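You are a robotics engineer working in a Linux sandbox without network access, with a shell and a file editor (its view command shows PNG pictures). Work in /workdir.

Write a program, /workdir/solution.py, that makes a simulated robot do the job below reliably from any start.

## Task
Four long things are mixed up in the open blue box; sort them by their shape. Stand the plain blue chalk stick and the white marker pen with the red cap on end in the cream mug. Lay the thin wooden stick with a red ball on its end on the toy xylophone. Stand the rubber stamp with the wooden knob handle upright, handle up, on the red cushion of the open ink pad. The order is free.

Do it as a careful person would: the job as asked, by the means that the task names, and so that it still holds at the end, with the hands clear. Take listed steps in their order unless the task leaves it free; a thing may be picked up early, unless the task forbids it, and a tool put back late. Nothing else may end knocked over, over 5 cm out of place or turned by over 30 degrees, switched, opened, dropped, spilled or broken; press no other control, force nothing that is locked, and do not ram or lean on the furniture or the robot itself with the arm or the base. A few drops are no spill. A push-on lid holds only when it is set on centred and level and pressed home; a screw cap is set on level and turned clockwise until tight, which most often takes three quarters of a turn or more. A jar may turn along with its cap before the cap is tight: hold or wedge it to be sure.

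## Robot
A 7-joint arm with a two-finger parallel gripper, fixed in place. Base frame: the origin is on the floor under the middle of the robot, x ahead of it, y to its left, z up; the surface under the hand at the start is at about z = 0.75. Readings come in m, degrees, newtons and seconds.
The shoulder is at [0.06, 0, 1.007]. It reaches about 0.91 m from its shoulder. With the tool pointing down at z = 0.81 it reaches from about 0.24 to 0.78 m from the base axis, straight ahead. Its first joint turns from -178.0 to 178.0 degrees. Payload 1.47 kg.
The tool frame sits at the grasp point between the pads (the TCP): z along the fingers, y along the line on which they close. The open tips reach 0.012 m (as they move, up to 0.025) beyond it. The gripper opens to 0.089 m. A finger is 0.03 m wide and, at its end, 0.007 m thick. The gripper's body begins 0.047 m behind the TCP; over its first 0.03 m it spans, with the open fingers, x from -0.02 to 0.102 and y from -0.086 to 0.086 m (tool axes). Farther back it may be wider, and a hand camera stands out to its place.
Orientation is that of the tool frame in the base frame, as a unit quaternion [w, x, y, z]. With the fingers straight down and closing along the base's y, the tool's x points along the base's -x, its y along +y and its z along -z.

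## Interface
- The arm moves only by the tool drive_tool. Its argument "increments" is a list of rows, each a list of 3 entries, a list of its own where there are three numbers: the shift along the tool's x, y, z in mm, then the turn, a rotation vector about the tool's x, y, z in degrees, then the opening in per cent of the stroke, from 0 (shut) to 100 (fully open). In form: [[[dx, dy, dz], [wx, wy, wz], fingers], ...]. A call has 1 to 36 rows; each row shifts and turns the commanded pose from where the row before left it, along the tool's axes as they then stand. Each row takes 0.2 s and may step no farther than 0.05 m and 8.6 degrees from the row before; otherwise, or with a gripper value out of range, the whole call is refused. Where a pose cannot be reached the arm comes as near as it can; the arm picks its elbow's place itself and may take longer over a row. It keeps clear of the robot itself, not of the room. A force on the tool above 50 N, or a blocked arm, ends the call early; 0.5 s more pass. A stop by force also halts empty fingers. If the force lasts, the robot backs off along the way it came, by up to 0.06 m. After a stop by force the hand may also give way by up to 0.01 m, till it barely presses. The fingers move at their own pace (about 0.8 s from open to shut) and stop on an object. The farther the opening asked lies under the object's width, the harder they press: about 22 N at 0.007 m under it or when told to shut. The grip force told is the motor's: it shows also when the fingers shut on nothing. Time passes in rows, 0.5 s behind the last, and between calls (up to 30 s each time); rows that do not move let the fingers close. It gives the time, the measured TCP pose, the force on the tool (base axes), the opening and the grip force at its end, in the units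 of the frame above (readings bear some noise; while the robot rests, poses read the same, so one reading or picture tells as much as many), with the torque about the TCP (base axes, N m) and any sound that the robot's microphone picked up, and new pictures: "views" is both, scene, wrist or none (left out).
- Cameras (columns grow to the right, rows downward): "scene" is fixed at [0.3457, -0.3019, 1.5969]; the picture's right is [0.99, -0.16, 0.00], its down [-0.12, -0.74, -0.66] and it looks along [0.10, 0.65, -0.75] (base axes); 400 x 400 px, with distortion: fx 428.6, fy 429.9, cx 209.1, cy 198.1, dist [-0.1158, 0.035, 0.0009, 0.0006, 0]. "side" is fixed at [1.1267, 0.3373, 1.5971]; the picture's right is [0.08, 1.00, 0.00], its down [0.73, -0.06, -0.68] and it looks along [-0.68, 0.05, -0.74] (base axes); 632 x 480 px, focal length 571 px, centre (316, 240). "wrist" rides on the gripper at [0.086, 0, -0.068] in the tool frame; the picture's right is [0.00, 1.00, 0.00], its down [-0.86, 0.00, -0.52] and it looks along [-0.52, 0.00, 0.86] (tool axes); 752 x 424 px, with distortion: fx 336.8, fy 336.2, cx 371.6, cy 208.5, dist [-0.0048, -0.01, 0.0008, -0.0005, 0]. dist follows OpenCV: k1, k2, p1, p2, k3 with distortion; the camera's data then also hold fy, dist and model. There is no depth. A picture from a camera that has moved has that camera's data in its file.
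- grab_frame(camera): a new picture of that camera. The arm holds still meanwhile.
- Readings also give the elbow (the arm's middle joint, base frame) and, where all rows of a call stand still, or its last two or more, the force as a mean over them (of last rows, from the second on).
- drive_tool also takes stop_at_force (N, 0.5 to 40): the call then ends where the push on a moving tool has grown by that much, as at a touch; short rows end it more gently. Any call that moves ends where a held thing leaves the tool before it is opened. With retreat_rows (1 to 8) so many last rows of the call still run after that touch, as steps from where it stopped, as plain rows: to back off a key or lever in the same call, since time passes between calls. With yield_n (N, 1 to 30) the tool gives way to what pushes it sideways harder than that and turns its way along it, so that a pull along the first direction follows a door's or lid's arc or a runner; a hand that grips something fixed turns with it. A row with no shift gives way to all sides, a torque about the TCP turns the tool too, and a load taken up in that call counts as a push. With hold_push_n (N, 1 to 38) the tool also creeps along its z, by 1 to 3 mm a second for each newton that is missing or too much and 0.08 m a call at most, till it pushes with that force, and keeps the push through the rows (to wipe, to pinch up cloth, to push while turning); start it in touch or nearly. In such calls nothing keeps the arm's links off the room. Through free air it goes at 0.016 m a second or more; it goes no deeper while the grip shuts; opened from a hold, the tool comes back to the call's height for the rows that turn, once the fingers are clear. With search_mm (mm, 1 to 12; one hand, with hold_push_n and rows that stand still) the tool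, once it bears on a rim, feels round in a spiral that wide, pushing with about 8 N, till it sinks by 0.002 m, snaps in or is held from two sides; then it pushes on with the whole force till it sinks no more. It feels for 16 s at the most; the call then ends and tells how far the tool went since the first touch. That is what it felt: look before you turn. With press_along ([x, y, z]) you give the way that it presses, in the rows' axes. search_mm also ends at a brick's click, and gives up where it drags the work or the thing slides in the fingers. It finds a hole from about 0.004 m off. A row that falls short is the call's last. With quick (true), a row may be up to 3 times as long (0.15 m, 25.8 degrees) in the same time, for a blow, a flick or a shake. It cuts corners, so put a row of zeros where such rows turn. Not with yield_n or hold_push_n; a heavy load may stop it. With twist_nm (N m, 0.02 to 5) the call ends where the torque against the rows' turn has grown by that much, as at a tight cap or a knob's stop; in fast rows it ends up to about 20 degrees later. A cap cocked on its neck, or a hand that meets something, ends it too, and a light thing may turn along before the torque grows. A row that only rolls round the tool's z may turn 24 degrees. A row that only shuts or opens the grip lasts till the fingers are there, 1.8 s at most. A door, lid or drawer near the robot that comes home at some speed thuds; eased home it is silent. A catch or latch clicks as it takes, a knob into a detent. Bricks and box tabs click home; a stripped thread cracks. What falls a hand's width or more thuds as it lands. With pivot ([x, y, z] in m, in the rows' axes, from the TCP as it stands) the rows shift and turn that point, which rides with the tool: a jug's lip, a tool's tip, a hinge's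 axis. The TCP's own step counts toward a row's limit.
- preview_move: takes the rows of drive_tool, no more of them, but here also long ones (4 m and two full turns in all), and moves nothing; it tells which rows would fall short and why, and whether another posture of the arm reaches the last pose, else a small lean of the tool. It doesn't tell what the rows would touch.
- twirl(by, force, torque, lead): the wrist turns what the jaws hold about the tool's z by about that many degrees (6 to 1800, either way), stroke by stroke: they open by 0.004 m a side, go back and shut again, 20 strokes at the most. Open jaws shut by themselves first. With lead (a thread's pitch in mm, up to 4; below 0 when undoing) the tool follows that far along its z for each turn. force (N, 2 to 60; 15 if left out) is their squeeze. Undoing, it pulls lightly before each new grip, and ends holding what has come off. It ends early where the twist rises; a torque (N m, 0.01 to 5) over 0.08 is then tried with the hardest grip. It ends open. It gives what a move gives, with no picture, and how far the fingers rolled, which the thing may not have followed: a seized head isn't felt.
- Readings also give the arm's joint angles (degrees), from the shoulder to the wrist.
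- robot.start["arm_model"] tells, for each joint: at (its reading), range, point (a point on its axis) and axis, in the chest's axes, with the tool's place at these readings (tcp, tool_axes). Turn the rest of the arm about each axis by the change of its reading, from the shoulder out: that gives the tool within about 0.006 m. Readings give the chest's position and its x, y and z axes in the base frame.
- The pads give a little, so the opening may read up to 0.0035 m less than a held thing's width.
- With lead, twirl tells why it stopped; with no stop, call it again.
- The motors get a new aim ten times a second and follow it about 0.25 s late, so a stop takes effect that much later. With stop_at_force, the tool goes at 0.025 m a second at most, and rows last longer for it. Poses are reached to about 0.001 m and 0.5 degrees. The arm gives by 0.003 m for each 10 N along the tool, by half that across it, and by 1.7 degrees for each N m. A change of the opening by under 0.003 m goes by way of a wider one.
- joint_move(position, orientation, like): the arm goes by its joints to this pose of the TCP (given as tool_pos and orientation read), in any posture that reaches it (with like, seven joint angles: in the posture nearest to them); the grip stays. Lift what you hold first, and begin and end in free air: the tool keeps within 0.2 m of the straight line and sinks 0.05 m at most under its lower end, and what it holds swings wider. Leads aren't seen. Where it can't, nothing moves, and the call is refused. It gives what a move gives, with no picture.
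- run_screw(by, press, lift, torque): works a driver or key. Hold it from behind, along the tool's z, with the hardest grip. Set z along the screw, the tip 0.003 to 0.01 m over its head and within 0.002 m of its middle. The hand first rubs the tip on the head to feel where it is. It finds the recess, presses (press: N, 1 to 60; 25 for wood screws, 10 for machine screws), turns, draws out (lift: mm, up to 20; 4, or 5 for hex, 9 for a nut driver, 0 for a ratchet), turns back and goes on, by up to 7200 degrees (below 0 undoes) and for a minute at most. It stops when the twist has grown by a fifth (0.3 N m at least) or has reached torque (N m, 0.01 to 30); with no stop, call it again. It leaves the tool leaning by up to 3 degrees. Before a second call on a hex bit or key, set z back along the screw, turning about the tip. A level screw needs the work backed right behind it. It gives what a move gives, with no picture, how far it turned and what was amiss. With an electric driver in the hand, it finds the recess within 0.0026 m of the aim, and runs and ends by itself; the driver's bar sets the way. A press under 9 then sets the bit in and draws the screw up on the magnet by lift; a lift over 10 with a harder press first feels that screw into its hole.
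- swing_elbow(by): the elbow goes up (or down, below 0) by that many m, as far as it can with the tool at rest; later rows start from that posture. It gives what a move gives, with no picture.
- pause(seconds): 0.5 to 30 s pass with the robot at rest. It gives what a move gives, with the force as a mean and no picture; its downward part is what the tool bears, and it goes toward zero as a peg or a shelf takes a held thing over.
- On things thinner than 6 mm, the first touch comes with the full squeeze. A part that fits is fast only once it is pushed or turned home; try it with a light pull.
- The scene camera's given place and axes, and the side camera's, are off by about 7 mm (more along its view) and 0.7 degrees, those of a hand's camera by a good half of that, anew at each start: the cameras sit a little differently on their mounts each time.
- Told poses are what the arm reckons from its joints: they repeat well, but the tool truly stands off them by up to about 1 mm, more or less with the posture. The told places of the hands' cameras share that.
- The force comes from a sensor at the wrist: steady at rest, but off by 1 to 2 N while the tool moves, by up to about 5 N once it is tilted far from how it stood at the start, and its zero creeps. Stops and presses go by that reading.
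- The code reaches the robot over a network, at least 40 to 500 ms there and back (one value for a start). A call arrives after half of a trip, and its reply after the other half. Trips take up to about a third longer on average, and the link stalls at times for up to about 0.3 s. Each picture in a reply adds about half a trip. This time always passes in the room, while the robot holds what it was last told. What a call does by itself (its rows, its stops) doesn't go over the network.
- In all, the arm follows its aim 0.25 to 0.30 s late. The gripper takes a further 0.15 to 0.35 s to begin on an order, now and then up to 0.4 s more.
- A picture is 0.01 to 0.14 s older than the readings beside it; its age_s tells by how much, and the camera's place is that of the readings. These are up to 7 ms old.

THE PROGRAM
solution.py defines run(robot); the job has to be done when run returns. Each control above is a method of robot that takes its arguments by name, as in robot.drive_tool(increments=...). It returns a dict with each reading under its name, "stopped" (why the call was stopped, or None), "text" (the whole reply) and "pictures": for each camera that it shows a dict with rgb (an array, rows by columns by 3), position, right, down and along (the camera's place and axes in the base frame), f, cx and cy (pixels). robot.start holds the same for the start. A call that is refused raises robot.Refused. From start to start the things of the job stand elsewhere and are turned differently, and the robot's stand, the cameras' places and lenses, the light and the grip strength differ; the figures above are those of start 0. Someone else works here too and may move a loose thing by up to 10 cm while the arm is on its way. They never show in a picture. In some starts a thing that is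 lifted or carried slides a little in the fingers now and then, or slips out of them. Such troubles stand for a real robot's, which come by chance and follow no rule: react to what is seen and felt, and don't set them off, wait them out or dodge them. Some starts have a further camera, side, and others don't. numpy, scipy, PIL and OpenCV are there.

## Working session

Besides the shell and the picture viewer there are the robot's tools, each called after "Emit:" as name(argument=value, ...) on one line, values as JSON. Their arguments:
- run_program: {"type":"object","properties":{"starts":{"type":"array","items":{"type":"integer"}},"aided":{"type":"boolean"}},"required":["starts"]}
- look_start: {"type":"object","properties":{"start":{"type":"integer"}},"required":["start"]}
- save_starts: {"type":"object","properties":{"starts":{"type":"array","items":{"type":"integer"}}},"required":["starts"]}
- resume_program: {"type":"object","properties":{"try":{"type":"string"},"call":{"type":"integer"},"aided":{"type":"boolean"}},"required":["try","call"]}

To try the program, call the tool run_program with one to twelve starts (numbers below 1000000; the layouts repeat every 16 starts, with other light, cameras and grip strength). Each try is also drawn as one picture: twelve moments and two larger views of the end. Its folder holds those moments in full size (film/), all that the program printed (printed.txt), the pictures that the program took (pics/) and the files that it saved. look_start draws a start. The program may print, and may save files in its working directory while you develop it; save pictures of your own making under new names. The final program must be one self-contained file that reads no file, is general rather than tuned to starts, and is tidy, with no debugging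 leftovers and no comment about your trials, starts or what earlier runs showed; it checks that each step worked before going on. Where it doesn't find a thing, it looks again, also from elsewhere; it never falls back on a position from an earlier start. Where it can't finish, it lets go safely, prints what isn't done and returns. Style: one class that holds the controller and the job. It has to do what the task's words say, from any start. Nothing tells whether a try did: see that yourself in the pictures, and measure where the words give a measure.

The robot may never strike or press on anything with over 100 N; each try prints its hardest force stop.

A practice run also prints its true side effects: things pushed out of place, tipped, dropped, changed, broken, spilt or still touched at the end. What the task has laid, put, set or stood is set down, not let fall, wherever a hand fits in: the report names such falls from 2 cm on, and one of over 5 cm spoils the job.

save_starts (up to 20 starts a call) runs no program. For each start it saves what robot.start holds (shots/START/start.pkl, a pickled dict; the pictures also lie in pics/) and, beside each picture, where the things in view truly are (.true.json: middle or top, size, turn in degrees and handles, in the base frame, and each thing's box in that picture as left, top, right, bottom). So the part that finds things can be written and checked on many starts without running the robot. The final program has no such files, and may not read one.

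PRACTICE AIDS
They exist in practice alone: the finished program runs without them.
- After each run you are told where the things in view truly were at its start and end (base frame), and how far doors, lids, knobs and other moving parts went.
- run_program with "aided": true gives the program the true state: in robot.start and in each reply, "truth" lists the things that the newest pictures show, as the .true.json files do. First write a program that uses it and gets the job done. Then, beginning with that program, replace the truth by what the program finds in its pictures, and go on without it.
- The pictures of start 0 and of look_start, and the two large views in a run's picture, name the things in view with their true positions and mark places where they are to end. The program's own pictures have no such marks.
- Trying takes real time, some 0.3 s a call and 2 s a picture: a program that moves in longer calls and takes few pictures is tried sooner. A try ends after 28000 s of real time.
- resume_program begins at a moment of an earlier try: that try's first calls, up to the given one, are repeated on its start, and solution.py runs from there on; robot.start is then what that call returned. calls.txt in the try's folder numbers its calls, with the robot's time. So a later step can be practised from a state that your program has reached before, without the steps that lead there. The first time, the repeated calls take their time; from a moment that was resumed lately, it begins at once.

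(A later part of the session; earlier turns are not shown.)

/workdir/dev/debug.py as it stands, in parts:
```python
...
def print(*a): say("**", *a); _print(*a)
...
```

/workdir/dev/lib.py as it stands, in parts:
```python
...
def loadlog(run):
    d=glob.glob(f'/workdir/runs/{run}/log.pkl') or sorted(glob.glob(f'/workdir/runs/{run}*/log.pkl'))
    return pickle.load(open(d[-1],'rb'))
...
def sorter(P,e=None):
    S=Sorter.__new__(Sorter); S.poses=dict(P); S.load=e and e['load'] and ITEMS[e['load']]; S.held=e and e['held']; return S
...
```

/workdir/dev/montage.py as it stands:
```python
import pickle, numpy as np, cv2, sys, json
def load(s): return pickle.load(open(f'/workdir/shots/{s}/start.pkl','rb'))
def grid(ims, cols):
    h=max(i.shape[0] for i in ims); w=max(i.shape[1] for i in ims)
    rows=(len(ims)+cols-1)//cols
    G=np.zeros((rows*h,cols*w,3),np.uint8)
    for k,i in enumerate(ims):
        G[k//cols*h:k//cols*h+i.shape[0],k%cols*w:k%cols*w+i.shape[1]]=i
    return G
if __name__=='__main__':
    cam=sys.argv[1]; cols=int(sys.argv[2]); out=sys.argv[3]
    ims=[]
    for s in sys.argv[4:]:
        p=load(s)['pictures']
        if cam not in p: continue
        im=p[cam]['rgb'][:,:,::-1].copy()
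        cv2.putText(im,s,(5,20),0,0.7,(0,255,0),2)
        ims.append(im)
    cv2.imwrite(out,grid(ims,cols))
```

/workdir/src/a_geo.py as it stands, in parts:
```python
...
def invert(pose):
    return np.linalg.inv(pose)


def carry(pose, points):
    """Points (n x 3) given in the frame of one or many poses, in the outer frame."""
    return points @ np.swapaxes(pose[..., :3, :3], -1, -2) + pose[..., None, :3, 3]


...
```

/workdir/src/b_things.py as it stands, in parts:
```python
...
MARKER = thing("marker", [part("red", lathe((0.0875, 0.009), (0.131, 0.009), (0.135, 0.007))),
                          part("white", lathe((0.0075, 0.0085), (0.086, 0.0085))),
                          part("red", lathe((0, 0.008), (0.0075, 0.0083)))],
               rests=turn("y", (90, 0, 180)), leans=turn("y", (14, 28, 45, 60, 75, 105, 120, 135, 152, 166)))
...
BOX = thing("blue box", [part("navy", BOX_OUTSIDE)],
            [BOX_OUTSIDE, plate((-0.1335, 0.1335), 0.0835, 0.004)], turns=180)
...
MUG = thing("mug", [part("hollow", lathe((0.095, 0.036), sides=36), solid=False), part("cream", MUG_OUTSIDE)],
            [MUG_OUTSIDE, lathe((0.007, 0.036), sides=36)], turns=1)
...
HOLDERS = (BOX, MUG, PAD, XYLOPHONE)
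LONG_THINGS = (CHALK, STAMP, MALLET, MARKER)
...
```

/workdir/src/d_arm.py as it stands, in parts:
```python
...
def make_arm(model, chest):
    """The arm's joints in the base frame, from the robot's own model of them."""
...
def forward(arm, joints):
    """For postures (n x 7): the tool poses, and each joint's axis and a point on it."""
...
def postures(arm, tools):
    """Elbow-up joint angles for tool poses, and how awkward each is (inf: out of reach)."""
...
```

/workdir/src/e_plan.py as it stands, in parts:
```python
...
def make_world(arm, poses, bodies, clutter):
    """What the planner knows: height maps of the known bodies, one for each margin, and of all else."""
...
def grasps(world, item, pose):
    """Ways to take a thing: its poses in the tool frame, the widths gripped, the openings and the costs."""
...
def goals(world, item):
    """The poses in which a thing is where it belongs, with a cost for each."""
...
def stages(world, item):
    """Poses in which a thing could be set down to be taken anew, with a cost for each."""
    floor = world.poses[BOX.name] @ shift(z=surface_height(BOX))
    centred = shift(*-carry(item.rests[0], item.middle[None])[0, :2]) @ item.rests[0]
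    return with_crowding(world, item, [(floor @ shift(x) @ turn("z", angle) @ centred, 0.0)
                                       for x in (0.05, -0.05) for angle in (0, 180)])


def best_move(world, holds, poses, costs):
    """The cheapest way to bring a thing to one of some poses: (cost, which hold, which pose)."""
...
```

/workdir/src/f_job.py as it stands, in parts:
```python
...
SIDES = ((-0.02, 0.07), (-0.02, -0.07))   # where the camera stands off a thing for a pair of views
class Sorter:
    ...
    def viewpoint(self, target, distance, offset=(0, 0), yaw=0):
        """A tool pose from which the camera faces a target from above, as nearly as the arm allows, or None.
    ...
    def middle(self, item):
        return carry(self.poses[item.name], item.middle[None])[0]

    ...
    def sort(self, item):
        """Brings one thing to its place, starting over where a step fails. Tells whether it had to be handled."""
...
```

```bash
cd /workdir; cat dev/debug.py dev/lib.py dev/ev.sh dev/sv.py dev/t5.py dev/t12.py dev/ed.py
```

```text
# ======== development only ========
import pickle, time, traceback
np.set_printoptions(precision=4, suppress=True, linewidth=200)
TRUE_NAMES = {"chalk": "chalk stick", "stamp": "rubber stamp", "marker": "marker pen", "mallet": "xylophone mallet",
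              "blue box": "gift box", "mug": "mug", "ink pad": "ink pad", "xylophone": "toy xylophone"}
LOG, LINES = [], []
_print = print
def say(*a): LINES.append(" ".join(map(str, a)))
def print(*a): say("**", *a); _print(*a)
class Spy:
    def __init__(self, robot):
        self._r = robot; self.start = robot.start; self.Refused = robot.Refused; self.n = 0
    def __getattr__(self, name):
        f = getattr(self._r, name)
        def g(**k):
            r = f(**k); self.n += 1
            if r.get("stopped"): say(f"   [call {self.n} t={r['clock']:.1f}] stopped: {r['stopped'][:50]} F={r['ft_force']} w={r['gripper_width']} z={r['tool_pos'][2]}")
            return r
        return g
class Debug(Sorter):
    last_truth = []; seen = {}
    def err(self, item, pose):
        t = next((t for t in self.last_truth if t["name"] == TRUE_NAMES[item.name]), None)
        if not t: return ""
        m = carry(pose, item.middle[None])[0] + (0.0035 * UP if item is MALLET else 0)
        if item is PAD: return f"err {1e3*(pose[:2,3]-t['top'][:2]).round(4)}" if 'top' in t else ""
        if item is MUG:
            a = np.radians(t['yaw']); c = np.array(t['centre'][:2]) - 0.0185*np.array([np.cos(a), np.sin(a)]) if 'centre' in t else np.array(t['top'][:2])
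            return f"err {1e3*(pose[:2,3]-c).round(4)}"
        return f"err {1e3*(m-t['centre']).round(4)} tilt {t.get('tilt')}" if 'centre' in t else ""
    def look(self):
        v = super().look(); v.number = len(LOG)
        self.last_truth = self.reading.get("truth") or []
        if isinstance(self.last_truth, dict): self.last_truth = self.last_truth.get("things", [])
        self.last_truth = [t for t in self.last_truth if t["name"] != "gift box" or BOX.name not in self.poses or np.linalg.norm(self.middle(BOX) - t.get("centre", 0)) < 0.15]
        for t in self.last_truth:
            if t["name"].startswith(("nail", "rice")) or (t["name"] == "gift box" and BOX.name not in self.poses): continue
            c = np.array(t.get('centre', t.get('top', [0, 0, 0]))); k = t['name'], 'centre' in t
            if k in self.seen and np.linalg.norm(c - self.seen[k][0]) > 0.006 and t['name'] not in self.seen[k][2] | {self.load and TRUE_NAMES[self.load.name]}:
                say(f"  TRUTH {t['name']} moved {1e3*(c-self.seen[k][0]).round(3)} between v{self.seen[k][1]} and v{v.number}")
            self.seen[k] = c, v.number, set()
        for e in self.seen.values(): e[2].add(self.load and TRUE_NAMES[self.load.name])
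        LOG.append(dict(picture=self.reading["pictures"]["wrist"], tool=self.tool, mount=self.mount, white=self.white, width=self.reading["gripper_width"],
                        poses=dict(self.poses), load=self.load and self.load.name, held=self.held, truth=self.last_truth, call=self.robot.n, clock=self.reading["clock"],
                        force=self.reading["ft_force"], moment=self.reading["moment"]))
        return v
    def mark(self):
        LOG[-1].update(after=dict(self.poses), held_after=self.held)
    def score(self, views, item):
        return "%.2f/%.2f" % likeness(self.views_of(views, item), item.parts, self.poses[item.name])
    def confirm(self, view, item, patience):
        before = self.poses[item.name]; ok = super().confirm(view, item, patience); self.mark()
        d = apart(before, self.poses[item.name])
        say(f"  confirm {item.name} v{view.number} {ok} {self.score([view], item)} moved {1e3*d[0]:.1f}mm {d[1]:.1f}deg {self.err(item, self.poses[item.name])}")
        return ok
    def find(self, views, item, *a):
        t0 = time.process_time(); ok = super().find(views, item, *a); self.mark()
        say(f"  find {item.name} v{[v.number for v in views]} {ok} {time.process_time()-t0:.1f}s", f"{self.score(views, item)} {self.middle(item).round(3)} up {self.poses[item.name][2,2]:.2f} {self.err(item, self.poses[item.name])}" if ok else "")
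        return ok
    def check_hold(self, view):
        before = self.held; super().check_hold(view); self.mark(); d = apart(before @ shift(*self.load.middle), self.held @ shift(*self.load.middle))
        t = next((t for t in self.last_truth if t["name"] == TRUE_NAMES[self.load.name]), None)
        say(f"  hold {self.load.name} v{view.number} moved {1e3*d[0]:.1f}mm {d[1]:.1f}deg w={self.reading['gripper_width']} {self.err(self.load, self.tool @ self.held)}")
        if t and 'centre' in t:
            off = t['centre'] - carry(self.tool @ self.held, self.load.middle[None])[0] - (0.0035 * UP if self.load is MALLET else 0)
            if np.linalg.norm(off) > 0.004:
                say(f"  SLID {self.load.name} v{view.number} base {1e3*off.round(4)} tool {1e3*(off@self.tool[:3,:3]).round(4)} tilt {t['tilt']} up {(self.tool@self.held)[2,2]:.2f}")
                if CHEAT: self.held = invert(self.tool) @ shift(*off) @ self.tool @ self.held
    def travel(self, tool):
        super().travel(tool); q = postures(self.arm, self.tool[None])[0][0]; d = np.abs(q - self.reading["joint angles"]).max()
        e = apart(self.tool, self.above(tool))
        if d > 12 or e[0] > 0.003 or e[1] > 1: say(f"  travel: off {1e3*e[0]:.1f}mm {e[1]:.1f}deg joints {self.reading['joint angles']} planned {q.round()}")
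    def take(self, item):
        say(f"take {item.name} call {self.robot.n} t={self.reading['clock']:.0f}"); super().take(item)
    def set_down(self):
        say(f"set {self.load.name} call {self.robot.n} t={self.reading['clock']:.0f} lean {np.degrees(np.arccos(-self.tool[2,2])):.0f} w={self.reading['gripper_width']} grip={self.reading['gripper_force']}"); super().set_down()
CHEAT = __VERBOSE__
def run(robot):
    s = Debug(Spy(robot))
    try: s.run()
    except Exception: print(traceback.format_exc(limit=-4))
    print("end t", s.reading["clock"], "calls", s.robot.n, "pics", len(LOG), "cpu", round(time.process_time()))
    for e in LOG: e["picture"] = {**e["picture"], "rgb": cv2.imencode(".png", e["picture"]["rgb"])[1]}
    pickle.dump(dict(log=LOG, clutter=s.clutter, start={k: v for k, v in robot.start.items() if k != "pictures"}), open("log.pkl", "wb"))
    open("log.txt", "w").write("\n".join(LINES) + "\n")
import sys,glob,json,pickle,time
sys.path.insert(0,'/workdir/dev')
from montage import grid,load
for f in sorted(glob.glob('/workdir/src/[a-f]_*.py')): exec(compile(open(f).read(),f,'exec'))
np.set_printoptions(precision=4,suppress=True,linewidth=200)
def tool_of(r):
    q=r['orientation']; T=shift(*r['tool_pos']); T[:3,:3]=Rotation.from_quat([*q[1:],q[0]]).as_matrix(); return T
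def truth_of(s):
    th={}
    for c in ['scene','wrist','side']:
        for t in json.load(open(f'/workdir/shots/{s%16}/pics/000_{c}.true.json'))['things']: th[t['name']]=t
    return th
def tobgr(v,k=200): return np.clip(v.image[:,:,::-1]*k,0,255).astype(np.uint8).copy()
def draw(v,items,k=1,im=None):
    if im is None: im=cv2.resize(tobgr(v),None,fx=k,fy=k,interpolation=cv2.INTER_CUBIC)
    for parts,pose in items:
        for p,pts,n in outline(v,parts,pose):
            for u in project(v,pts): cv2.circle(im,tuple(np.round((u+.5)*k-.5).astype(int).tolist()),0 if k<3 else 1,(0,255,0),-1)
    return im
M0=np.eye(4); M0[:3,:3]=Rotation.from_matrix(np.c_[[0,1,0],[-.856,0,-.517],[-.517,0,.856]]).as_matrix(); M0[:3,3]=[.0864,0,-.0672]
def dataset(pat='/workdir/runs/00[34]_*/data.pkl'):
    BOXP=[part('navy',cuboid((-.1365,.1365),(-.0865,.0865),(0,.097)))]
    for d in sorted(glob.glob(pat)):
        s=int(d.split('start')[1].split('/')[0]); D=pickle.load(open(d,'rb')); th=truth_of(s); w=None; V=[]
        for t,r in D:
            w=table_white(r['pictures']['wrist']['rgb'],w); v=make_view(r['pictures']['wrist'],w); v.tag=t; V.append(v)
            v.pose=tool_of(r)@M0; v.tool=tool_of(r)
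            v.clear=masked(v,[carry(v.tool,cuboid((-.015,.015),(sg*.0444,sg*.053),(-.03,.012))) for sg in(1,-1)]+[carry(v.tool,cuboid((-.015,.015),(sg*.0444,sg*.08),(-.05,-.025))) for sg in(1,-1)],margin=14).clear
        c=th['marker pen']['centre']; T=shift(c[0],c[1],.75)@turn('z',th['marker pen']['yaw']-90)
        C,P=fit_camera([v for v in V if v.tag in('box','survey')],BOXP,T)
        for v in V: v.pose=v.tool@M0@C
        yield s,V,th,T,C,P
def mugc(th):
    t=th['mug']
    if 'top' in t: return np.array(t['top'][:2])
    a=np.radians(t['yaw']); return np.array(t['centre'][:2])-0.0185*np.array([np.cos(a),np.sin(a)])
def padc(th):
    t=th['ink pad']
    if 'top' in t: return np.array(t['top'][:2])
    a=np.radians(t['yaw']-90); return np.array(t['centre'][:2])+0.0365*np.array([np.cos(a),np.sin(a)])
def rectify(v,T,ex,ey,res):
    X,Y=np.meshgrid(np.arange(-ex,ex,res),np.arange(ey,-ey,-res))
    uv=project(v,carry(T,np.c_[X.ravel(),Y.ravel(),0*X.ravel()])).reshape(*X.shape,2).astype(np.float32)
    return cv2.remap(tobgr(v),uv,None,cv2.INTER_CUBIC)
def ticks(im,ex,ey,res):
    for x in np.arange(-round(ex*100),round(ex*100)+1):
        u=int((x/100+ex)/res); cv2.line(im,(u,0),(u,14 if x%5==0 else 6),(0,255,0)); cv2.line(im,(u,im.shape[0]//2-3),(u,im.shape[0]//2+3),(0,255,0))
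    for y in np.arange(-round(ey*100),round(ey*100)+1):
        u=int((ey-y/100)/res); cv2.line(im,(0,u),(14 if y%5==0 else 6,u),(0,255,0)); cv2.line(im,(im.shape[1]//2-3,u),(im.shape[1]//2+3,u),(0,255,0))
    return im
ITEMS={i.name:i for i in HOLDERS+LONG_THINGS}
def loadlog(run):
    d=glob.glob(f'/workdir/runs/{run}/log.pkl') or sorted(glob.glob(f'/workdir/runs/{run}*/log.pkl'))
    return pickle.load(open(d[-1],'rb'))
def view_of(L,n,mount=None):
    e=L['log'][n]; pic={**e['picture'],'rgb':cv2.imdecode(e['picture']['rgb'],1)}
    if mount is None: mount=L['log'][-1]['mount']
    v=make_view(pic,e['white'],e['tool']@mount); v.tool=e['tool']; v.number=n; v.e=e; v.raw=pic['rgb']
    return masked(v,[carry(e['tool'],b) for b in finger_bodies(e['width'])])
TRUE_NAMES = {"chalk": "chalk stick", "stamp": "rubber stamp", "marker": "marker pen", "mallet": "xylophone mallet",
              "blue box": "gift box", "mug": "mug", "ink pad": "ink pad", "xylophone": "toy xylophone"}
def true_poses(L,n,box):
    """true poses of things at plain rest, from the newest truth at or before view n (and after, for holders)"""
    P={BOX.name:box}; e=L['log'][n]
    for it in HOLDERS[1:]+LONG_THINGS:
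        t=next((t for t in e['truth'] if t['name']==TRUE_NAMES[it.name]),None)
        if not t or it.name==e['load']: continue
        if it is MUG: P[it.name]=shift(*mugc({'mug':t}),.75)
        elif it is PAD: P[it.name]=shift(*padc({'ink pad':t}),.75)@turn('z',t['yaw'])
        elif it is XYLOPHONE: P[it.name]=shift(*t['centre'][:2],.75)@turn('z',t['yaw']+90)
        else:
            lo,hi=t['foot_top_z']; r=it.rests[0]
            if it is MARKER and hi-lo>.13: r=it.rests[1]
            elif it is MARKER and hi-lo>.03 or it is MALLET and hi-lo>.035 or it in(CHALK,STAMP) and t['tilt']>3: continue
            z=t['centre'][2]-carry(r,it.middle[None])[0,2]-(.0035 if it is MALLET else 0)
            z=min((.75,.754,.757,.764,.79),key=lambda l:abs(l-z))
            P[it.name]=shift(*t['centre'][:2],z)@turn('z',t['yaw'])@shift(*-carry(r,it.middle[None])[0,:2])@r
    return P
def sorter(P,e=None):
    S=Sorter.__new__(Sorter); S.poses=dict(P); S.load=e and e['load'] and ITEMS[e['load']]; S.held=e and e['held']; return S
def logs(pat):
    for d in sorted(glob.glob(f'/workdir/runs/{pat}/log.pkl')):
        L=pickle.load(open(d,'rb')); s=int(d.split('start')[1].split('/')[0]); th=truth_of(s); c=th['marker pen']['centre']
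        if len(L['log'])>12: yield d.split('/')[-2],L,shift(c[0],c[1],.75)@turn('z',th['marker pen']['yaw']-90)
#!/bin/bash
# notable lines of runs
for d in "$@"; do for r in /workdir/runs/$d; do echo "== $r"; grep -E -B${B:-1} "TRUTH|SLID|\*\* [a-z]+:|False|travel:|left the" $r/log.txt | grep -v '^--' | cut -c1-${W:-150} | head -${N:-25}; done; done
# sv.py cols run:n,n,n run:n ... : logged views with the believed outlines
from lib import *
ims=[]
for arg in sys.argv[2:]:
  run,ns=arg.split(':'); L=loadlog(run)
  for n in ns.split(','):
    n=int(n); v=view_of(L,n); e=v.e; P=e.get('after',e['poses']); items=[(ITEMS[k].parts,p) for k,p in P.items() if k!=e['load']]
    if e['load']: items.append((ITEMS[e['load']].parts,e['tool']@e['held']))
    im=draw(v,items)
    cv2.putText(im,f'{run[4:]} {n}',(8,24),0,.7,(0,255,255),2); ims.append(im)
cv2.imwrite('/workdir/dev/v.png',cv2.resize(grid(ims,int(sys.argv[1])),None,fx=.75,fy=.75,interpolation=cv2.INTER_AREA))
from lib import *
def poses_of(s):
    th=truth_of(s); st=load(s); arm=make_arm(st['arm_model'],np.array(st['chest position']))
    c=th['marker pen']['centre']; box=shift(c[0],c[1],.75)@turn('z',th['marker pen']['yaw']-90)
    pad=shift(*padc(th),.75)@turn('z',th['ink pad']['yaw']); t=th['toy xylophone']; xy=shift(*t['centre'][:2],.75)@turn('z',t['yaw']+90)
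    P={BOX.name:box,PAD.name:pad,XYLOPHONE.name:xy,MUG.name:shift(*mugc(th),.75)}
    for it,n in [(CHALK,'chalk stick'),(STAMP,'rubber stamp'),(MARKER,'marker pen'),(MALLET,'xylophone mallet')]:
        t=th[n]; r=it.rests[0]; P[it.name]=shift(*t['centre'][:2],.754)@turn('z',t['yaw'])@shift(*-carry(r,it.middle[None])[0,:2])@r
    return arm,P
def world_for(arm,P,it):
    return make_world(arm,P,[carry(P[o.name],b) for o in HOLDERS+LONG_THINGS if o is not it for b in o.bodies],np.full((220,220),.75))
def desc(w,T):
    q,c=postures(w.arm,T[None]); return f'lean {np.degrees(np.arccos(-T[2,2])):.0f} up {T[2,0]:+.1f} q {q[0].round().astype(int)} {c[0]:.1f}'
if __name__=='__main__':
  for s in map(int,sys.argv[1:]):
    arm,P=poses_of(s)
    for it in LONG_THINGS:
      for k in range(3):
        t0=time.time(); w=world_for(arm,P,it); H=grasps(w,it,P[it.name]); t1=time.time()
        try: i,T,final=plan(w,it,H)
        except RuntimeError as e: print(s,e); break
        print(s,it.name,f'{H.costs[i]:.1f} op {H.openings[i]:.3f} at {invert(H.held[i])[2,3]:.3f}',desc(w,P[it.name]@invert(H.held[i])),'->',desc(w,T@invert(H.held[i])),f'{t1-t0:.1f}+{time.time()-t1:.1f}s')
        P[it.name]=T
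        if final: break
from lib import *
from multiprocessing import Pool
exec(open('/workdir/dev/var.py').read())
def one(arg):
    name,L,box=arg; R=[]; held=None
    for n,e in enumerate(L['log']):
        if not e['load']: held=None; continue
        it=ITEMS[e['load']]
        if held is None: held=e['held']
        t=next((t for t in e['truth'] if t['name']==TRUE_NAMES[it.name]),None)
        if not t or it.name not in ONLY or (e['tool']@held)[2,3]<.775+.03*(HOMES[it.name] is MUG): continue
        v=view_of(L,n); t0=time.time(); h,gain,sc=fit_in_hand(v,it,held); dt=time.time()-t0
        def err(h):
            p=e['tool']@h; m=carry(p,it.middle[None])[0]+(.0035*UP if it is MALLET else 0); z=carry(p,np.outer((0,it.length),UP))[:,2]
            true=t['foot_top_z'][1]-t['foot_top_z'][0]; box=np.ptp(carry(p,cuboid(*zip(it.points.min(0),it.points.max(0))))[:,2])
            return np.linalg.norm(m-t['centre'])*1e3,max(0,abs(true-box)*500-4)
        R.append((it.name,f'{name[2:3]}_{name[9:]}:{n}',(gain,sc),err(held),err(h),apart(held,h)[1],dt))
    return R
if __name__=='__main__':
    R=sum(Pool(2).map(one,list(logs(sys.argv[1])),1),[]); pickle.dump(R,open('/tmp/R.pkl','wb'))
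    for it in ONLY:
        G=[r for r in R if r[0]==it]; m=lambda e:np.abs(e).max()
        for kind,g in (('still',[r for r in G if m(r[3])<4]),('slid',[r for r in G if m(r[3])>=4])):
            if not g: continue
            a=np.array([m(r[4]) for r in g]); s=np.array([r[2] for r in g])
            print(f"{it} {kind} n={len(g)} before {np.median([m(r[3]) for r in g]):.1f} after {np.median(a):.1f} {np.percentile(a,90):.1f} gain {s[:,0].min():.0f} {np.median(s[:,0]):.0f} {s[:,0].max():.0f} base {np.median(s[:,1]):.0f} t={np.mean([r[6] for r in g]):.1f}")
            g=sorted([r for r in g if m(r[4])>4],key=lambda r:-r[2][0])[:5] if kind=='still' else sorted(g,key=lambda r:-m(r[4]))[:8]
            print('     ',' | '.join(f"{r[1]} {r[2][1]:.0f}+{r[2][0]:.0f} {m(r[3]):.0f}>{m(r[4]):.0f} {r[5]:.0f}d" for r in g))
def edit(p,*pairs):
    p='/workdir/'+p; s=open(p).read()
    for a,b in pairs:
        assert s.count(a)==1,(p,a,s.count(a)); s=s.replace(a,b)
    open(p,'w').write(s)
def swap(p,a,b,new):
    """replace from a up to (not including) b"""
    p='/workdir/'+p; s=open(p).read(); i=s.index(a); j=s.index(b,i+1) if b else len(s)
    open(p,'w').write(s[:i]+new+s[j:])
```

```bash
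cd /workdir/dev; cat var.py; cat t8.py; export OMP_NUM_THREADS=1; cat > var.py <<'E'
FALSE=False
ONLY=['chalk','marker','mallet','stamp']
E
time python3 t12.py '01[12]_*' 2>&1 | cut -c1-400
```

```text
FALSE=4; ONLY=['chalk','stamp','mallet','marker']
# bench: true scores (pairs and single views) and best far-false scores
from lib import *
import collections
from multiprocessing import Pool
exec(open('/workdir/dev/var.py').read())
def one(arg):
    name,L,box=arg; R=[]; log=L['log']; K={}
    pairs=[n for n in range(8,len(log)-1) if log[n+1]['call']-log[n]['call']<=3 and not log[n]['load'] and log[n]['width']>.085 and log[n+1]['width']>.085]
    for n in range(8,len(log)):
        P=true_poses(L,n,box); e=log[n]
        if n in pairs and n-1 not in K: views=[view_of(L,n),view_of(L,n+1)]; K[n]=1; kind='pair'; P={**true_poses(L,n+1,box),**P}
        elif e['width']<.085 and n-1 not in K: views=[view_of(L,n)]; kind='load' if e['load'] else 'near'
        else: continue
        S=sorter(P,e); aim=on_level(views[0],views[0].centre[None],.78)[0]
        if e['load']: aim=e['tool'][:3,3]
        for it in S.standing():
            if np.linalg.norm((S.middle(it)-aim)[:2])>.13 or (it.name in HOMES and kind=='load'): continue
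            if it.name in HOMES and S.holder_of(it) is MUG and MUG.name not in P: continue
            V=S.views_of(views,it)
            if likeness(V,it.parts,P[it.name])[1]<.5: continue
            pose,sc=sighting(V,it,shift(.001,-.001)@P[it.name],ON_A_LEVEL if kind=='pair' else WITHOUT_TURNING); d=apart(pose@shift(*it.middle),P[it.name]@shift(*it.middle))
            R.append((it.name,kind,'true',sc,f'{name}:{n}',d[0]*1e3,0 if it is MUG else wrap(heading(pose[:3,:3]@invert(P[it.name])[:3,0]))))
            if kind!='pair' and FALSE:
                if not sorter(P,e).confirm(views[0],it,1): R.append((it.name,'find','alarm',sc,f'{name}:{n}',0,0))
                o=.02*np.array([np.cos(n),np.sin(n)]); S3=sorter({**P,it.name:shift(*o)@P[it.name]},e)
                if S3.in_sight(views,it) and S3.confirm(views[0],it,1) and apart(S3.poses[it.name],P[it.name])[0]>.006: R.append((it.name,'find','unnoticed',sc,f'{name}:{n}',0,0))
            off=[sighting(V,it,shift(*o)@P[it.name],ON_A_LEVEL if kind=='pair' else WITHOUT_TURNING) for o in((.022,.01),(-.01,.022),(0,-.03))]
            off=[s for p,s in off if apart(p,P[it.name])[0]>.008]
            if off: R.append((it.name,kind,'off',max(off),f'{name}:{n}',0,0))
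        if kind=='pair' and FALSE and len(K)%FALSE==0:
            for it in HOLDERS[1:]+LONG_THINGS:
                if not any(t['name']==TRUE_NAMES[it.name] for t in e['truth']+log[n+1]['truth']) or it.name in P:
                    Q={k:p for k,p in {**e['poses'],**P}.items() if k!=it.name}; S2=sorter(Q); mid=lambda p:carry(p,it.middle[None])[0]
                    ref=P.get(it.name,e['poses'].get(it.name))
                    there=it.name in P and np.linalg.norm((mid(P[it.name])-aim)[:2])<.13
                    if there:
                        pose,sc=S2.best_sighting(views,it,around(aim,.3)); d=np.linalg.norm(mid(pose)-mid(ref)) if pose is not None else 9
                        R.append((it.name,'find','right' if d<.005 else 'wrong',sc,f'{name}:{n}',d*1e3,0))
                    V=[masked(v,[carry(ref,b) for b in it.bodies]) for v in views] if ref is not None else views
                    pose,sc=S2.best_sighting(V,it,around(aim,.3)); R.append((it.name,'far','any',sc,f'{name}:{n}',0,0))
    return R
if __name__=='__main__':
    R=sum(Pool(2).map(one,list(logs(sys.argv[1])),1),[]); G=collections.defaultdict(list)
    for r in R: G[r[:3]].append(r[3:])
    for it in ITEMS:
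        print(it)
        for k in sorted(k for k in G if k[0]==it and k[2]=='true'):
            g=sorted(G[k]); a=np.array([(x[0],x[2],abs(x[3])) for x in g]); o=sorted(G[k[0],k[1],'off']) or [(0,'')]
            print(f"   {k[1]} n={len(g)} true {a[0,0]:.2f}({g[0][1][4:]}) {np.percentile(a[:,0],10):.2f} {np.median(a[:,0]):.2f} err {np.median(a[:,1]):.1f}/{a[:,1].max():.1f}mm {np.median(a[:,2]):.1f}/{a[:,2].max():.1f}deg off {np.median([x[0] for x in o]):.2f} {o[-1][0]:.2f}")
        s=' '.join(f"{k[1]}-{k[2]} n={len(G[k])} "+' '.join(f"{x[0]:.2f}({x[1][9:]}{f' {x[2]:.0f}mm' if k[2]=='wrong' else ''})" for x in sorted(G[k],reverse=k[2]!='right')[:3]) for k in sorted(G) if k[0]==it and k[1] in('far','find') and max(G[k])[0]>0)
        if s: print('   ',s)
chalk still n=20 before 1.2 after 1.2 1.7 gain 6 20 35 base 38 t=0.4
      
chalk slid n=7 before 5.2 after 3.4 4.7 gain 2 26 41 base 23 t=0.4
      2_8:25 44+12 4>5 1d | 2_8:26 47+2 4>5 1d | 1_2:38 4+35 23>4 1d | 2_6:16 24+17 5>3 0d | 1_2:39 15+38 22>3 1d | 2_1:16 23+26 4>2 0d | 1_2:40 7+41 23>1 2d
marker still n=66 before 1.6 after 2.0 2.8 gain -5 14 83 base 113 t=0.7
      
marker slid n=34 before 29.3 after 8.2 17.2 gain 72 115 167 base -45 t=0.7
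      2_8:82 -48+72 28>21 56d | 2_8:85 -52+94 33>19 60d | 2_8:86 -59+135 53>18 60d | 2_8:88 -51+80 34>18 60d | 2_8:89 -62+123 53>16 60d | 2_8:90 -57+96 37>15 61d | 2_8:92 -56+112 54>15 61d | 2_8:81 -54+123 26>12 50d
mallet still n=32 before 1.1 after 1.2 1.9 gain -1 3 69 base 74 t=0.4
      2_6:48 20+69 3>12 9d | 2_1:41 28+23 1>27 21d
mallet slid n=10 before 4.9 after 12.3 24.8 gain 42 58 88 base 4 t=0.5
      2_6:53 -19+71 5>25 19d | 2_6:54 -17+88 4>25 19d | 2_6:52 -31+72 5>25 19d | 1_4:88 4+56 5>13 11d | 1_4:90 7+54 5>13 10d | 1_4:89 5+59 5>12 10d | 2_8:50 31+42 25>8 20d | 2_8:49 34+42 25>8 20d
stamp still n=33 before 1.1 after 1.6 5.8 gain 2 43 123 base 15 t=0.8
      2_8:36 -60+123 2>6 1d | 2_8:37 -58+103 2>8 2d | 2_6:37 -8+63 2>8 1d | 2_6:38 -19+41 3>8 1d | 2_10:26 -1+26 1>5 0d
real	1m17.395s
user	2m6.623s
sys	0m1.170s
```

```bash
cd /workdir; grep -n -B6 -A3 "refused" runs/012_start7/log.txt | cut -c1-260 | head -50; echo; grep -n "joint_move" runs/012_start7/calls.txt | tail -14 | cut -c1-330
```

```text
8-  find marker v[5, 6, 7] True 1.1s 0.91/1.00 [0.5   0.301 0.763] up 0.00 err [-0.4  1.1  0. ] tilt 0
9-  find blue box v[8, 9] True 0.1s 0.91/0.85 [0.5   0.301 0.798] up 1.00 err [-0.3  0.7  0.5] tilt 0
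10-  find stamp v[8, 9] True 0.3s 0.81/1.00 [0.469 0.215 0.793] up 1.00 err [-0.6  0.2 -0. ] tilt 0
11-  find mallet v[8, 9] True 0.2s 0.96/1.00 [0.5   0.372 0.761] up 0.04 err [-0.4 -0.2 -0. ] tilt 0
12-  find marker v[8, 9] True 0.5s 0.86/1.00 [0.499 0.301 0.763] up 0.00 err [-0.7  1.   0. ] tilt 0
13-  find chalk v[8, 9] True 1.5s 0.68/1.00 [0.534 0.225 0.802] up 1.00 err [-0.8 -0.1 -0. ] tilt 0
14:** chalk: a move is refused: it found no way there; nothing moved
15-  find blue box v[11, 12] True 0.1s 0.93/0.90 [0.5   0.299 0.798] up 1.00 err [-0.3 -0.8  0.5] tilt 0
16-  find stamp v[11, 12] True 0.3s 0.81/1.00 [0.47  0.215 0.793] up 1.00 err [-0.4  0.2  0. ] tilt 0
17-  find mallet v[11, 12] True 0.2s 0.95/0.98 [0.5   0.372 0.761] up 0.04 err [-0.1  0.1 -0. ] tilt 0
18-  find marker v[11, 12] True 0.5s 0.86/1.00 [0.5   0.301 0.763] up 0.00 err [-0.4  1.2  0. ] tilt 0
19-  find chalk v[11, 12] True 1.5s 0.68/1.00 [0.535 0.225 0.802] up 1.00 err [-0.4  0.2 -0. ] tilt 0
20:** chalk: a move is refused: it found no way there; nothing moved
21-  find blue box v[14, 15] True 0.1s 0.92/0.90 [0.5   0.299 0.798] up 1.00 err [ 0.  -0.7  0.5] tilt 0
22-  find stamp v[14, 15] True 0.3s 0.81/1.00 [0.47  0.215 0.793] up 1.00 err [-0.2  0.4 -0. ] tilt 0
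23-  find mallet v[14, 15] True 0.2s 0.96/0.98 [0.5   0.372 0.761] up 0.04 err [-0.2  0.2 -0. ] tilt 0
24-  find marker v[14, 15] True 0.6s 0.87/1.00 [0.5   0.301 0.763] up 0.00 err [-0.4  1.4  0. ] tilt 0
25-  find chalk v[14, 15] True 1.7s 0.70/1.00 [0.535 0.225 0.802] up 1.00 err [-0.5  0.3 -0. ] tilt 0
26:** chalk: a move is refused: it found no way there; nothing moved
27-  find blue box v[17, 18] True 0.1s 0.92/0.90 [0.5   0.299 0.798] up 1.00 err [-0.1 -1.1  0.5] tilt 0
28-  find stamp v[17, 18] True 0.3s 0.81/1.00 [0.47  0.215 0.793] up 1.00 err [-0.2  0.  -0. ] tilt 0
29-  find mallet v[17, 18] True 0.2s 0.96/0.98 [0.5   0.372 0.761] up 0.04 err [-0.1 -0.2 -0. ] tilt 0
30-  find marker v[17, 18] True 0.5s 0.86/1.00 [0.5   0.301 0.763] up 0.00 err [-0.3  1.   0. ] tilt 0
31-  find chalk v[17, 18] True 1.7s 0.69/1.00 [0.535 0.225 0.802] up 1.00 err [-0.4 -0.1 -0. ] tilt 0
32:** chalk: a move is refused: it found no way there; nothing moved
33-  find blue box v[20, 21] True 0.1s 0.94/0.90 [0.5   0.3   0.798] up 1.00 err [-0.  -0.2  0.5] tilt 0
34-  find stamp v[20, 21] True 0.3s 0.81/1.00 [0.47  0.215 0.793] up 1.00 err [-0.2  0.3  0. ] tilt 0
35-  find mallet v[20, 21] True 0.2s 0.94/0.98 [0.5   0.372 0.761] up 0.04 err [ 0.1  0.  -0. ] tilt 0
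36-  find marker v[20, 21] True 0.5s 0.86/1.00 [0.5   0.301 0.763] up 0.00 err [-0.2  1.2  0. ] tilt 0
37-  find chalk v[20, 21] True 1.5s 0.69/1.00 [0.535 0.225 0.802] up 1.00 err [-0.3  0.1  0. ] tilt 0
38:** chalk: a move is refused: it found no way there; nothing moved
39-  find blue box v[23, 24] True 0.1s 0.93/0.90 [0.5   0.299 0.798] up 1.00 err [-0.2 -0.6  0.5] tilt 0
40-  find stamp v[23, 24] True 0.3s 0.81/1.00 [0.47  0.215 0.793] up 1.00 err [-0.5  0.4 -0. ] tilt 0
41-  find mallet v[23, 24] True 0.2s 0.96/0.98 [0.5   0.372 0.761] up 0.04 err [-0.4  0.2 -0. ] tilt 0
42-  find marker v[23, 24] True 0.5s 0.86/1.00 [0.499 0.301 0.763] up 0.00 err [-0.6  1.4  0. ] tilt 0
43-  find chalk v[23, 24] True 1.5s 0.70/1.00 [0.534 0.225 0.802] up 1.00 err [-0.6  0.3 -0. ] tilt 0
44:** chalk: a move is refused: it found no way there; nothing moved
45-  find blue box v[26, 27] True 0.1s 0.93/0.90 [0.5   0.299 0.798] up 1.00 err [-0.4 -1.   0.5] tilt 0
46-  find stamp v[26, 27] True 0.3s 0.81/1.00 [0.469 0.215 0.793] up 1.00 err [-0.6 -0.  -0. ] tilt 0
47-  find mallet v[26, 27] True 0.2s 0.94/0.98 [0.5   0.372 0.761] up 0.04 err [-0.4 -0.1 -0. ] tilt 0
48-  find marker v[26, 27] True 0.5s 0.86/1.00 [0.499 0.301 0.763] up 0.00 err [-0.5  1.   0. ] tilt 0
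49-  find chalk v[26, 27] True 1.5s 0.70/1.00 [0.534 0.225 0.802] up 1.00 err [-0.6 -0.1  0. ] tilt 0
50:** chalk: a move is refused: it found no way there; nothing moved
51-  find blue box v[29, 30] True 0.1s 0.92/0.90 [0.5   0.299 0.798] up 1.00 err [-0.5 -0.9  0.5] tilt 0
52-  find stamp v[29, 30] True 0.3s 0.81/1.00 [0.47  0.215 0.793] up 1.00 err [-0.4  0.1  0. ] tilt 0
53-  find mallet v[29, 30] True 0.2s 0.95/0.98 [0.499 0.372 0.761] up 0.04 err [-0.5 -0.1 -0. ] tilt 0
54-  find marker v[29, 30] True 0.6s 0.86/1.00 [0.499 0.301 0.763] up 0.00 err [-0.7  1.2  0. ] tilt 0
55-  find chalk v[29, 30] True 1.7s 0.67/1.00 [0.534 0.225 0.802] up 1.00 err [-0.5  0.1  0. ] tilt 0
56:** chalk: a move is refused: it found no way there; nothing moved
57-  find blue box v[32, 33] True 0.1s 0.93/0.90 [0.5   0.299 0.798] up 1.00 err [-0.3 -0.8  0.5] tilt 0

180:180 352.0 s joint_move
182:182 355.4 s joint_move
184:184 358.2 s joint_move
186:186 362.4 s joint_move
188:188 365.8 s joint_move
190:190 368.6 s joint_move
192:192 372.9 s joint_move
194:194 376.3 s joint_move
196:196 379.1 s joint_move
198:198 383.4 s joint_move
200:200 386.8 s joint_move
202:202 390.1 s joint_move
204:204 394.0 s joint_move
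206:206 397.0 s joint_move
```

```bash
cd /workdir; grep -n -A14 "take marker" runs/012_start0/log.txt | cut -c1-200 | head -50
```

```text
66:take marker call 119 t=243
67-  confirm marker v48 True 0.74/0.83 moved 0.5mm 0.0deg err [0.1 1.3 0. ] tilt 0
68-  TRUTH marker pen moved [  5. -80.  -1.] between v48 and v49
69-  confirm marker v49 False 0.01/0.83 moved 0.0mm 0.0deg err [-4.9 81.3  1. ] tilt 36
70-** marker: the marker has moved
71-  find blue box v[50, 51] True 0.1s 0.96/0.98 [0.45  0.35  0.798] up 1.00 err [-0.2 -0.3  0.5] tilt 0
72-  find marker v[50, 51] True 0.5s 0.84/1.00 [0.455 0.272 0.763] up -0.00 err [0.3 1.8 1. ] tilt 36
73-  find blue box v[52, 53] True 0.1s 0.87/0.92 [0.45  0.351 0.798] up 1.00 err [-0.   1.4  0.5] tilt 0
74-  find marker v[52, 53] True 0.4s 0.86/1.00 [0.455 0.272 0.763] up 0.00 err [0.4 1.7 1. ] tilt 36
75-  find chalk v[54, 55] True 0.2s 0.88/1.00 [0.27  0.185 0.805] up 1.00 err [ 0.   0.1 -0. ] tilt 0
76-  find mug v[54, 55] True 0.1s 0.72/0.70 [0.271 0.18  0.798] up 1.00 err [-0.1 -0. ]
77:take marker call 138 t=284
78-** marker: no clear way to move the marker
79-  find blue box v[56, 57] True 0.1s 0.95/0.83 [0.45  0.351 0.798] up 1.00 err [0.1 1.3 0.5] tilt 0
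80-  find marker v[56, 57] True 0.5s 0.88/1.00 [0.456 0.272 0.763] up 0.00 err [0.7 1.8 1. ] tilt 36
81-  find chalk v[58, 59] True 0.1s 0.88/1.00 [0.27  0.185 0.805] up 1.00 err [ 0.1  0.1 -0. ] tilt 0
82-  find mug v[58, 59] True 0.1s 0.70/0.70 [0.271 0.18  0.798] up 1.00 err [-0.1  0. ]
83:take marker call 146 t=305
84-** marker: no clear way to move the marker
85-  find blue box v[60, 61] True 0.1s 0.92/0.83 [0.45  0.351 0.798] up 1.00 err [-0.2  1.3  0.5] tilt 0
86-  find marker v[60, 61] True 0.5s 0.88/1.00 [0.455 0.272 0.763] up 0.00 err [0.2 1.7 1. ] tilt 36
87-  find chalk v[62, 63] True 0.2s 0.88/1.00 [0.27  0.185 0.805] up 1.00 err [-0.  -0.1 -0. ] tilt 0
88-  find mug v[62, 63] True 0.1s 0.70/0.71 [0.271 0.18  0.798] up 1.00 err [-0.2 -0.1]
89:take marker call 155 t=328
90-** marker: no clear way to move the marker
91-  find blue box v[64, 65] True 0.1s 0.97/0.83 [0.45  0.351 0.798] up 1.00 err [0.  1.5 0.5] tilt 0
92-  find marker v[64, 65] True 0.5s 0.88/1.00 [0.455 0.272 0.763] up 0.00 err [0.4 2.  1. ] tilt 36
93-  find chalk v[66, 67] True 0.1s 0.88/1.00 [0.27  0.185 0.805] up 1.00 err [-0.3  0.3 -0. ] tilt 0
94-  find mug v[66, 67] True 0.1s 0.70/0.68 [0.271 0.18  0.798] up 1.00 err [-0.4  0.2]
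95:take marker call 164 t=350
96-** marker: no clear way to move the marker
97-  find blue box v[68, 69] True 0.1s 0.95/0.83 [0.45  0.351 0.798] up 1.00 err [0.2 1.4 0.5] tilt 0
98-  find marker v[68, 69] True 0.4s 0.87/1.00 [0.455 0.272 0.763] up 0.00 err [0.5 1.9 1. ] tilt 36
99-  find chalk v[70, 71] True 0.2s 0.88/1.00 [0.27  0.185 0.805] up 1.00 err [ 0.3  0.2 -0. ] tilt 0
100-  find mug v[70, 71] True 0.1s 0.71/0.69 [0.271 0.18  0.798] up 1.00 err [0.1 0.1]
101:take marker call 172 t=371
102-** marker: no clear way to move the marker
103-  find mug v[72, 73] True 0.1s 0.71/0.68 [0.271 0.18  0.798] up 1.00 err [-0.1  0.4]
104-  find chalk v[72, 73] True 0.2s 0.88/1.00 [0.27  0.185 0.805] up 1.00 err [ 0.   0.4 -0. ] tilt 0
105-  find ink pad v[74, 75] True 0.1s 0.74/0.74 [0.339 0.74  0.758] up 1.00 err [-1. -0.]
106-  find stamp v[74, 75] True 0.4s 0.77/1.00 [0.339 0.74  0.803] up 1.00 err [-0.5  0.6 -0. ] tilt 0
107-  find xylophone v[76, 77] True 0.2s 0.91/0.79 [0.653 0.261 0.77 ] up 1.00 err [-0.2  0.9 -1. ] tilt 0
108-  find mallet v[76, 77] True 0.1s 0.94/1.00 [0.647 0.263 0.797] up 0.04 err [ 0.7  0.7 -1. ] tilt 0
109-** not done: marker
110-** end t 403.8 calls 185 pics 78 cpu 57
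```

```bash
cd /workdir/dev; cat > t14.py <<'E'
from lib import *
L=loadlog('012_start0'); e=L['log'][55]; P=e['after']; st=L['start']; arm=make_arm(st['arm_model'],np.array(st['chest position']))
it=MARKER
w=make_world(arm,P,[carry(P[o.name],b) for o in HOLDERS+LONG_THINGS if o is not it for b in o.bodies],L['clutter'])
print(invert(P[BOX.name])@P[it.name])
H=grasps(w,it,P[it.name]); print(len(H.costs),np.sort(H.costs)[:20])
for i in np.argsort(H.costs)[:8]:
    T=P[it.name]@invert(H.held[i]); print(H.costs[i],H.openings[i],invert(H.held[i])[2,3],T[:3,2],T[:3,0])
G,c=goals(w,it); print(np.sort(c)[:5]); S,sc=stages(w,it); print(sc)
print([best_move(w,grasps(w,it,s),G,c)[0] for s in S])
print([best_move(w,H,s[None],np.zeros(1))[0] for s in S])
E
OMP_NUM_THREADS=1 python3 t14.py; python3 sv.py 2 012_start0:52,53
```

```text
[[-0.      0.9242 -0.3819 -0.0539]
 [ 0.     -0.3819 -0.9242  0.0571]
 [-1.     -0.      0.      0.013 ]
 [ 0.      0.      0.      1.    ]]
12 [2.6634 2.6731 3.2617 3.3712 3.3844 3.8298 3.9589 4.2236 4.5636 4.7508 4.9207 4.978 ]
2.6634138226607385 0.041999999999999996 0.02531600864140997 [ 0.0504 -0.2434 -0.9686] [ 0.9268 -0.3499  0.1361]
2.673092806324628 0.041999999999999996 0.017000000000000966 [-0.0791 -0.1923 -0.9781] [ 0.9248 -0.3804 -0.    ]
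3.2617461763671893 0.041999999999999996 0.04166479425910216 [ 0.1789 -0.2897 -0.9403] [ 0.9108 -0.3126  0.2696]
3.3712459968542072 0.03 0.02531600864140992 [ 0.0504 -0.2434 -0.9686] [ 0.9268 -0.3499  0.1361]
3.3844320015932072 0.03 0.017000000000000952 [-0.0791 -0.1923 -0.9781] [ 0.9248 -0.3804 -0.    ]
3.829757272415473 0.03 0.021921504137201783 [-0.4484 -0.0209 -0.8936] [-0.8127  0.4257  0.3978]
3.9589306635735735 0.03 0.04166479425910212 [ 0.1789 -0.2897 -0.9403] [ 0.9108 -0.3126  0.2696]
4.223588871057011 0.041999999999999996 0.02033520574090006 [-0.3309 -0.08   -0.9403] [-0.8672  0.4186  0.2696]
[0.4 0.4 0.4 0.4 0.4]
[0. 0. 0. 0.]
[np.float64(4.589021919083427), np.float64(3.58901649449876), np.float64(3.5169769360924943), np.float64(4.51697410304664)]
[inf, inf, inf, inf]
```

View /workdir/dev/v.png

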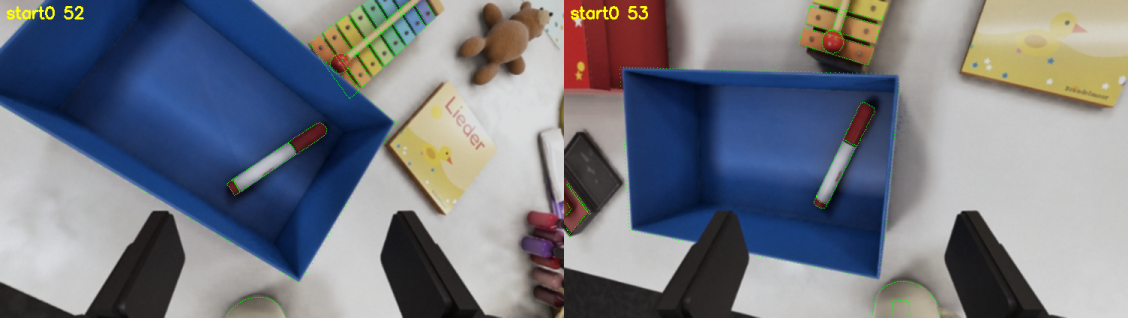

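```bash
cd /workdir/dev; cat > t15.py <<'E'
from lib import *
L=loadlog('012_start7'); e=L['log'][10]; P=e['poses']; st=L['start']; arm=make_arm(st['arm_model'],np.array(st['chest position']))
S=sorter(P); S.arm=arm; S.mount=e['mount']; q=postures(arm,e['tool'][None])[0][0]; S.reading={'joint angles':q}
print(arm.limits.T, arm.shoulder)
print('at',e['tool'][:3,3],e['tool'][:3,2],e['tool'][:3,0],q.round())
for off in SIDES:
    T=S.viewpoint(S.middle(MUG),.3,off); j,c=postures(arm,T[None]); print(T[:3,3],T[:3,2],T[:3,0],j.round(),c)
    _,_,pts=forward(arm,j); print(pts[0].round(3).tolist())
E
OMP_NUM_THREADS=1 python3 t15.py; sed -n 18,30p ../runs/012_start7/calls.txt; ls ../runs/012_start7/ ../runs/012_start7/film
```

```text
[[-175. -116. -175.   -3. -175.  -95. -175.]
 [ 175.  118.  175.  181.  175.  178.  175.]] [ 0.06   -0.0001  1.0069]
at [0.2768 0.029  0.9809] [ 0.3484 -0.5447 -0.7629] [ 0.6729 -0.4212  0.6081] [ 44. -57.   5. 163. -35.  85.  91.]
[0.277  0.0289 0.9808] [ 0.3484 -0.5474 -0.7609] [ 0.6693 -0.4231  0.6108] [[ 44. -56.   5. 163. -35.  85.  91.]] [0.8667]
[[0.06, -0.0, 1.007], [0.06, -0.0, 1.007], [-0.116, -0.17, 1.169], [-0.098, -0.146, 1.212], [0.142, 0.108, 1.186], [0.142, 0.108, 1.186], [0.225, 0.111, 1.095]]
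[ 0.2494 -0.1063  0.9813] [ 0.5283  0.3769 -0.7608] [0.7846 0.1256 0.6071] [[-66. -57.  -5. 164.  35.  86. -90.]] [0.8919]
[[0.06, -0.0, 1.007], [0.06, -0.0, 1.007], [-0.039, 0.225, 1.166], [-0.032, 0.197, 1.21], [0.094, -0.13, 1.186], [0.094, -0.13, 1.186], [0.17, -0.163, 1.095]]
18 36.6 s drive_tool
19 38.3 s joint_move
20 39.2 s drive_tool
21 45.4 s joint_move
22 46.3 s drive_tool
23 48.6 s joint_move
24 49.6 s drive_tool
25 51.3 s joint_move
26 52.4 s drive_tool
27 57.2 s joint_move
28 58.1 s drive_tool
29 60.5 s joint_move
30 61.4 s drive_tool
../runs/012_start7/:
calls.txt
film
film.png
log.pkl
log.txt
pics
printed.txt
solution.py

../runs/012_start7/film:
00_0s.png
01_24s.png
02_51s.png
03_75s.png
04_93s.png
05_118s.png
06_144s.png
07_184s.png
08_218s.png
09_275s.png
10_324s.png
11_398s.png
```

```bash
cd /workdir/dev; cat >> t15.py <<'E'
way,_,pts=forward(arm,np.linspace(q,j[0],11))
for w in way: print(w[:3,3],w[:3,2], round(np.hypot(*(carry(w,np.array([[0,0,0],[.09,0,-.07],[0,0,-.1],[0,0,-.25]]))-arm.shoulder)[:,:2].T).min(),3), postures(arm,w[None])[1])
E
OMP_NUM_THREADS=1 python3 t15.py | tail -11
```

```text
[0.2768 0.029  0.9809] [ 0.3484 -0.5447 -0.7629] 0.2 [0.8679]
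[0.2605 0.0019 0.9631] [ 0.1531 -0.5233 -0.8383] 0.193 [0.8413]
[ 0.2428 -0.0157  0.9489] [-0.0166 -0.4388 -0.8984] 0.184 [0.8933]
[ 0.2274 -0.0251  0.9385] [-0.1412 -0.3037 -0.9422] 0.169 [1.1672]
[ 0.217  -0.0288  0.9322] [-0.2068 -0.1364 -0.9688] 0.16 [1.53]
[ 0.2131 -0.0301  0.9301] [-0.2062  0.0411 -0.9777] 0.156 [1.7209]
[ 0.2158 -0.0326  0.9322] [-0.1399  0.2058 -0.9685] 0.159 [1.5545]
[ 0.2238 -0.0396  0.9385] [-0.0162  0.3362 -0.9417] 0.168 [1.1977]
[ 0.2344 -0.0535  0.949 ] [ 0.1501  0.4147 -0.8975] 0.182 [0.9176]
[ 0.2442 -0.0758  0.9633] [ 0.3392  0.4298 -0.8368] 0.191 [0.8652]
[ 0.2494 -0.1063  0.9813] [ 0.5283  0.3769 -0.7608] 0.198 [0.8919]
```

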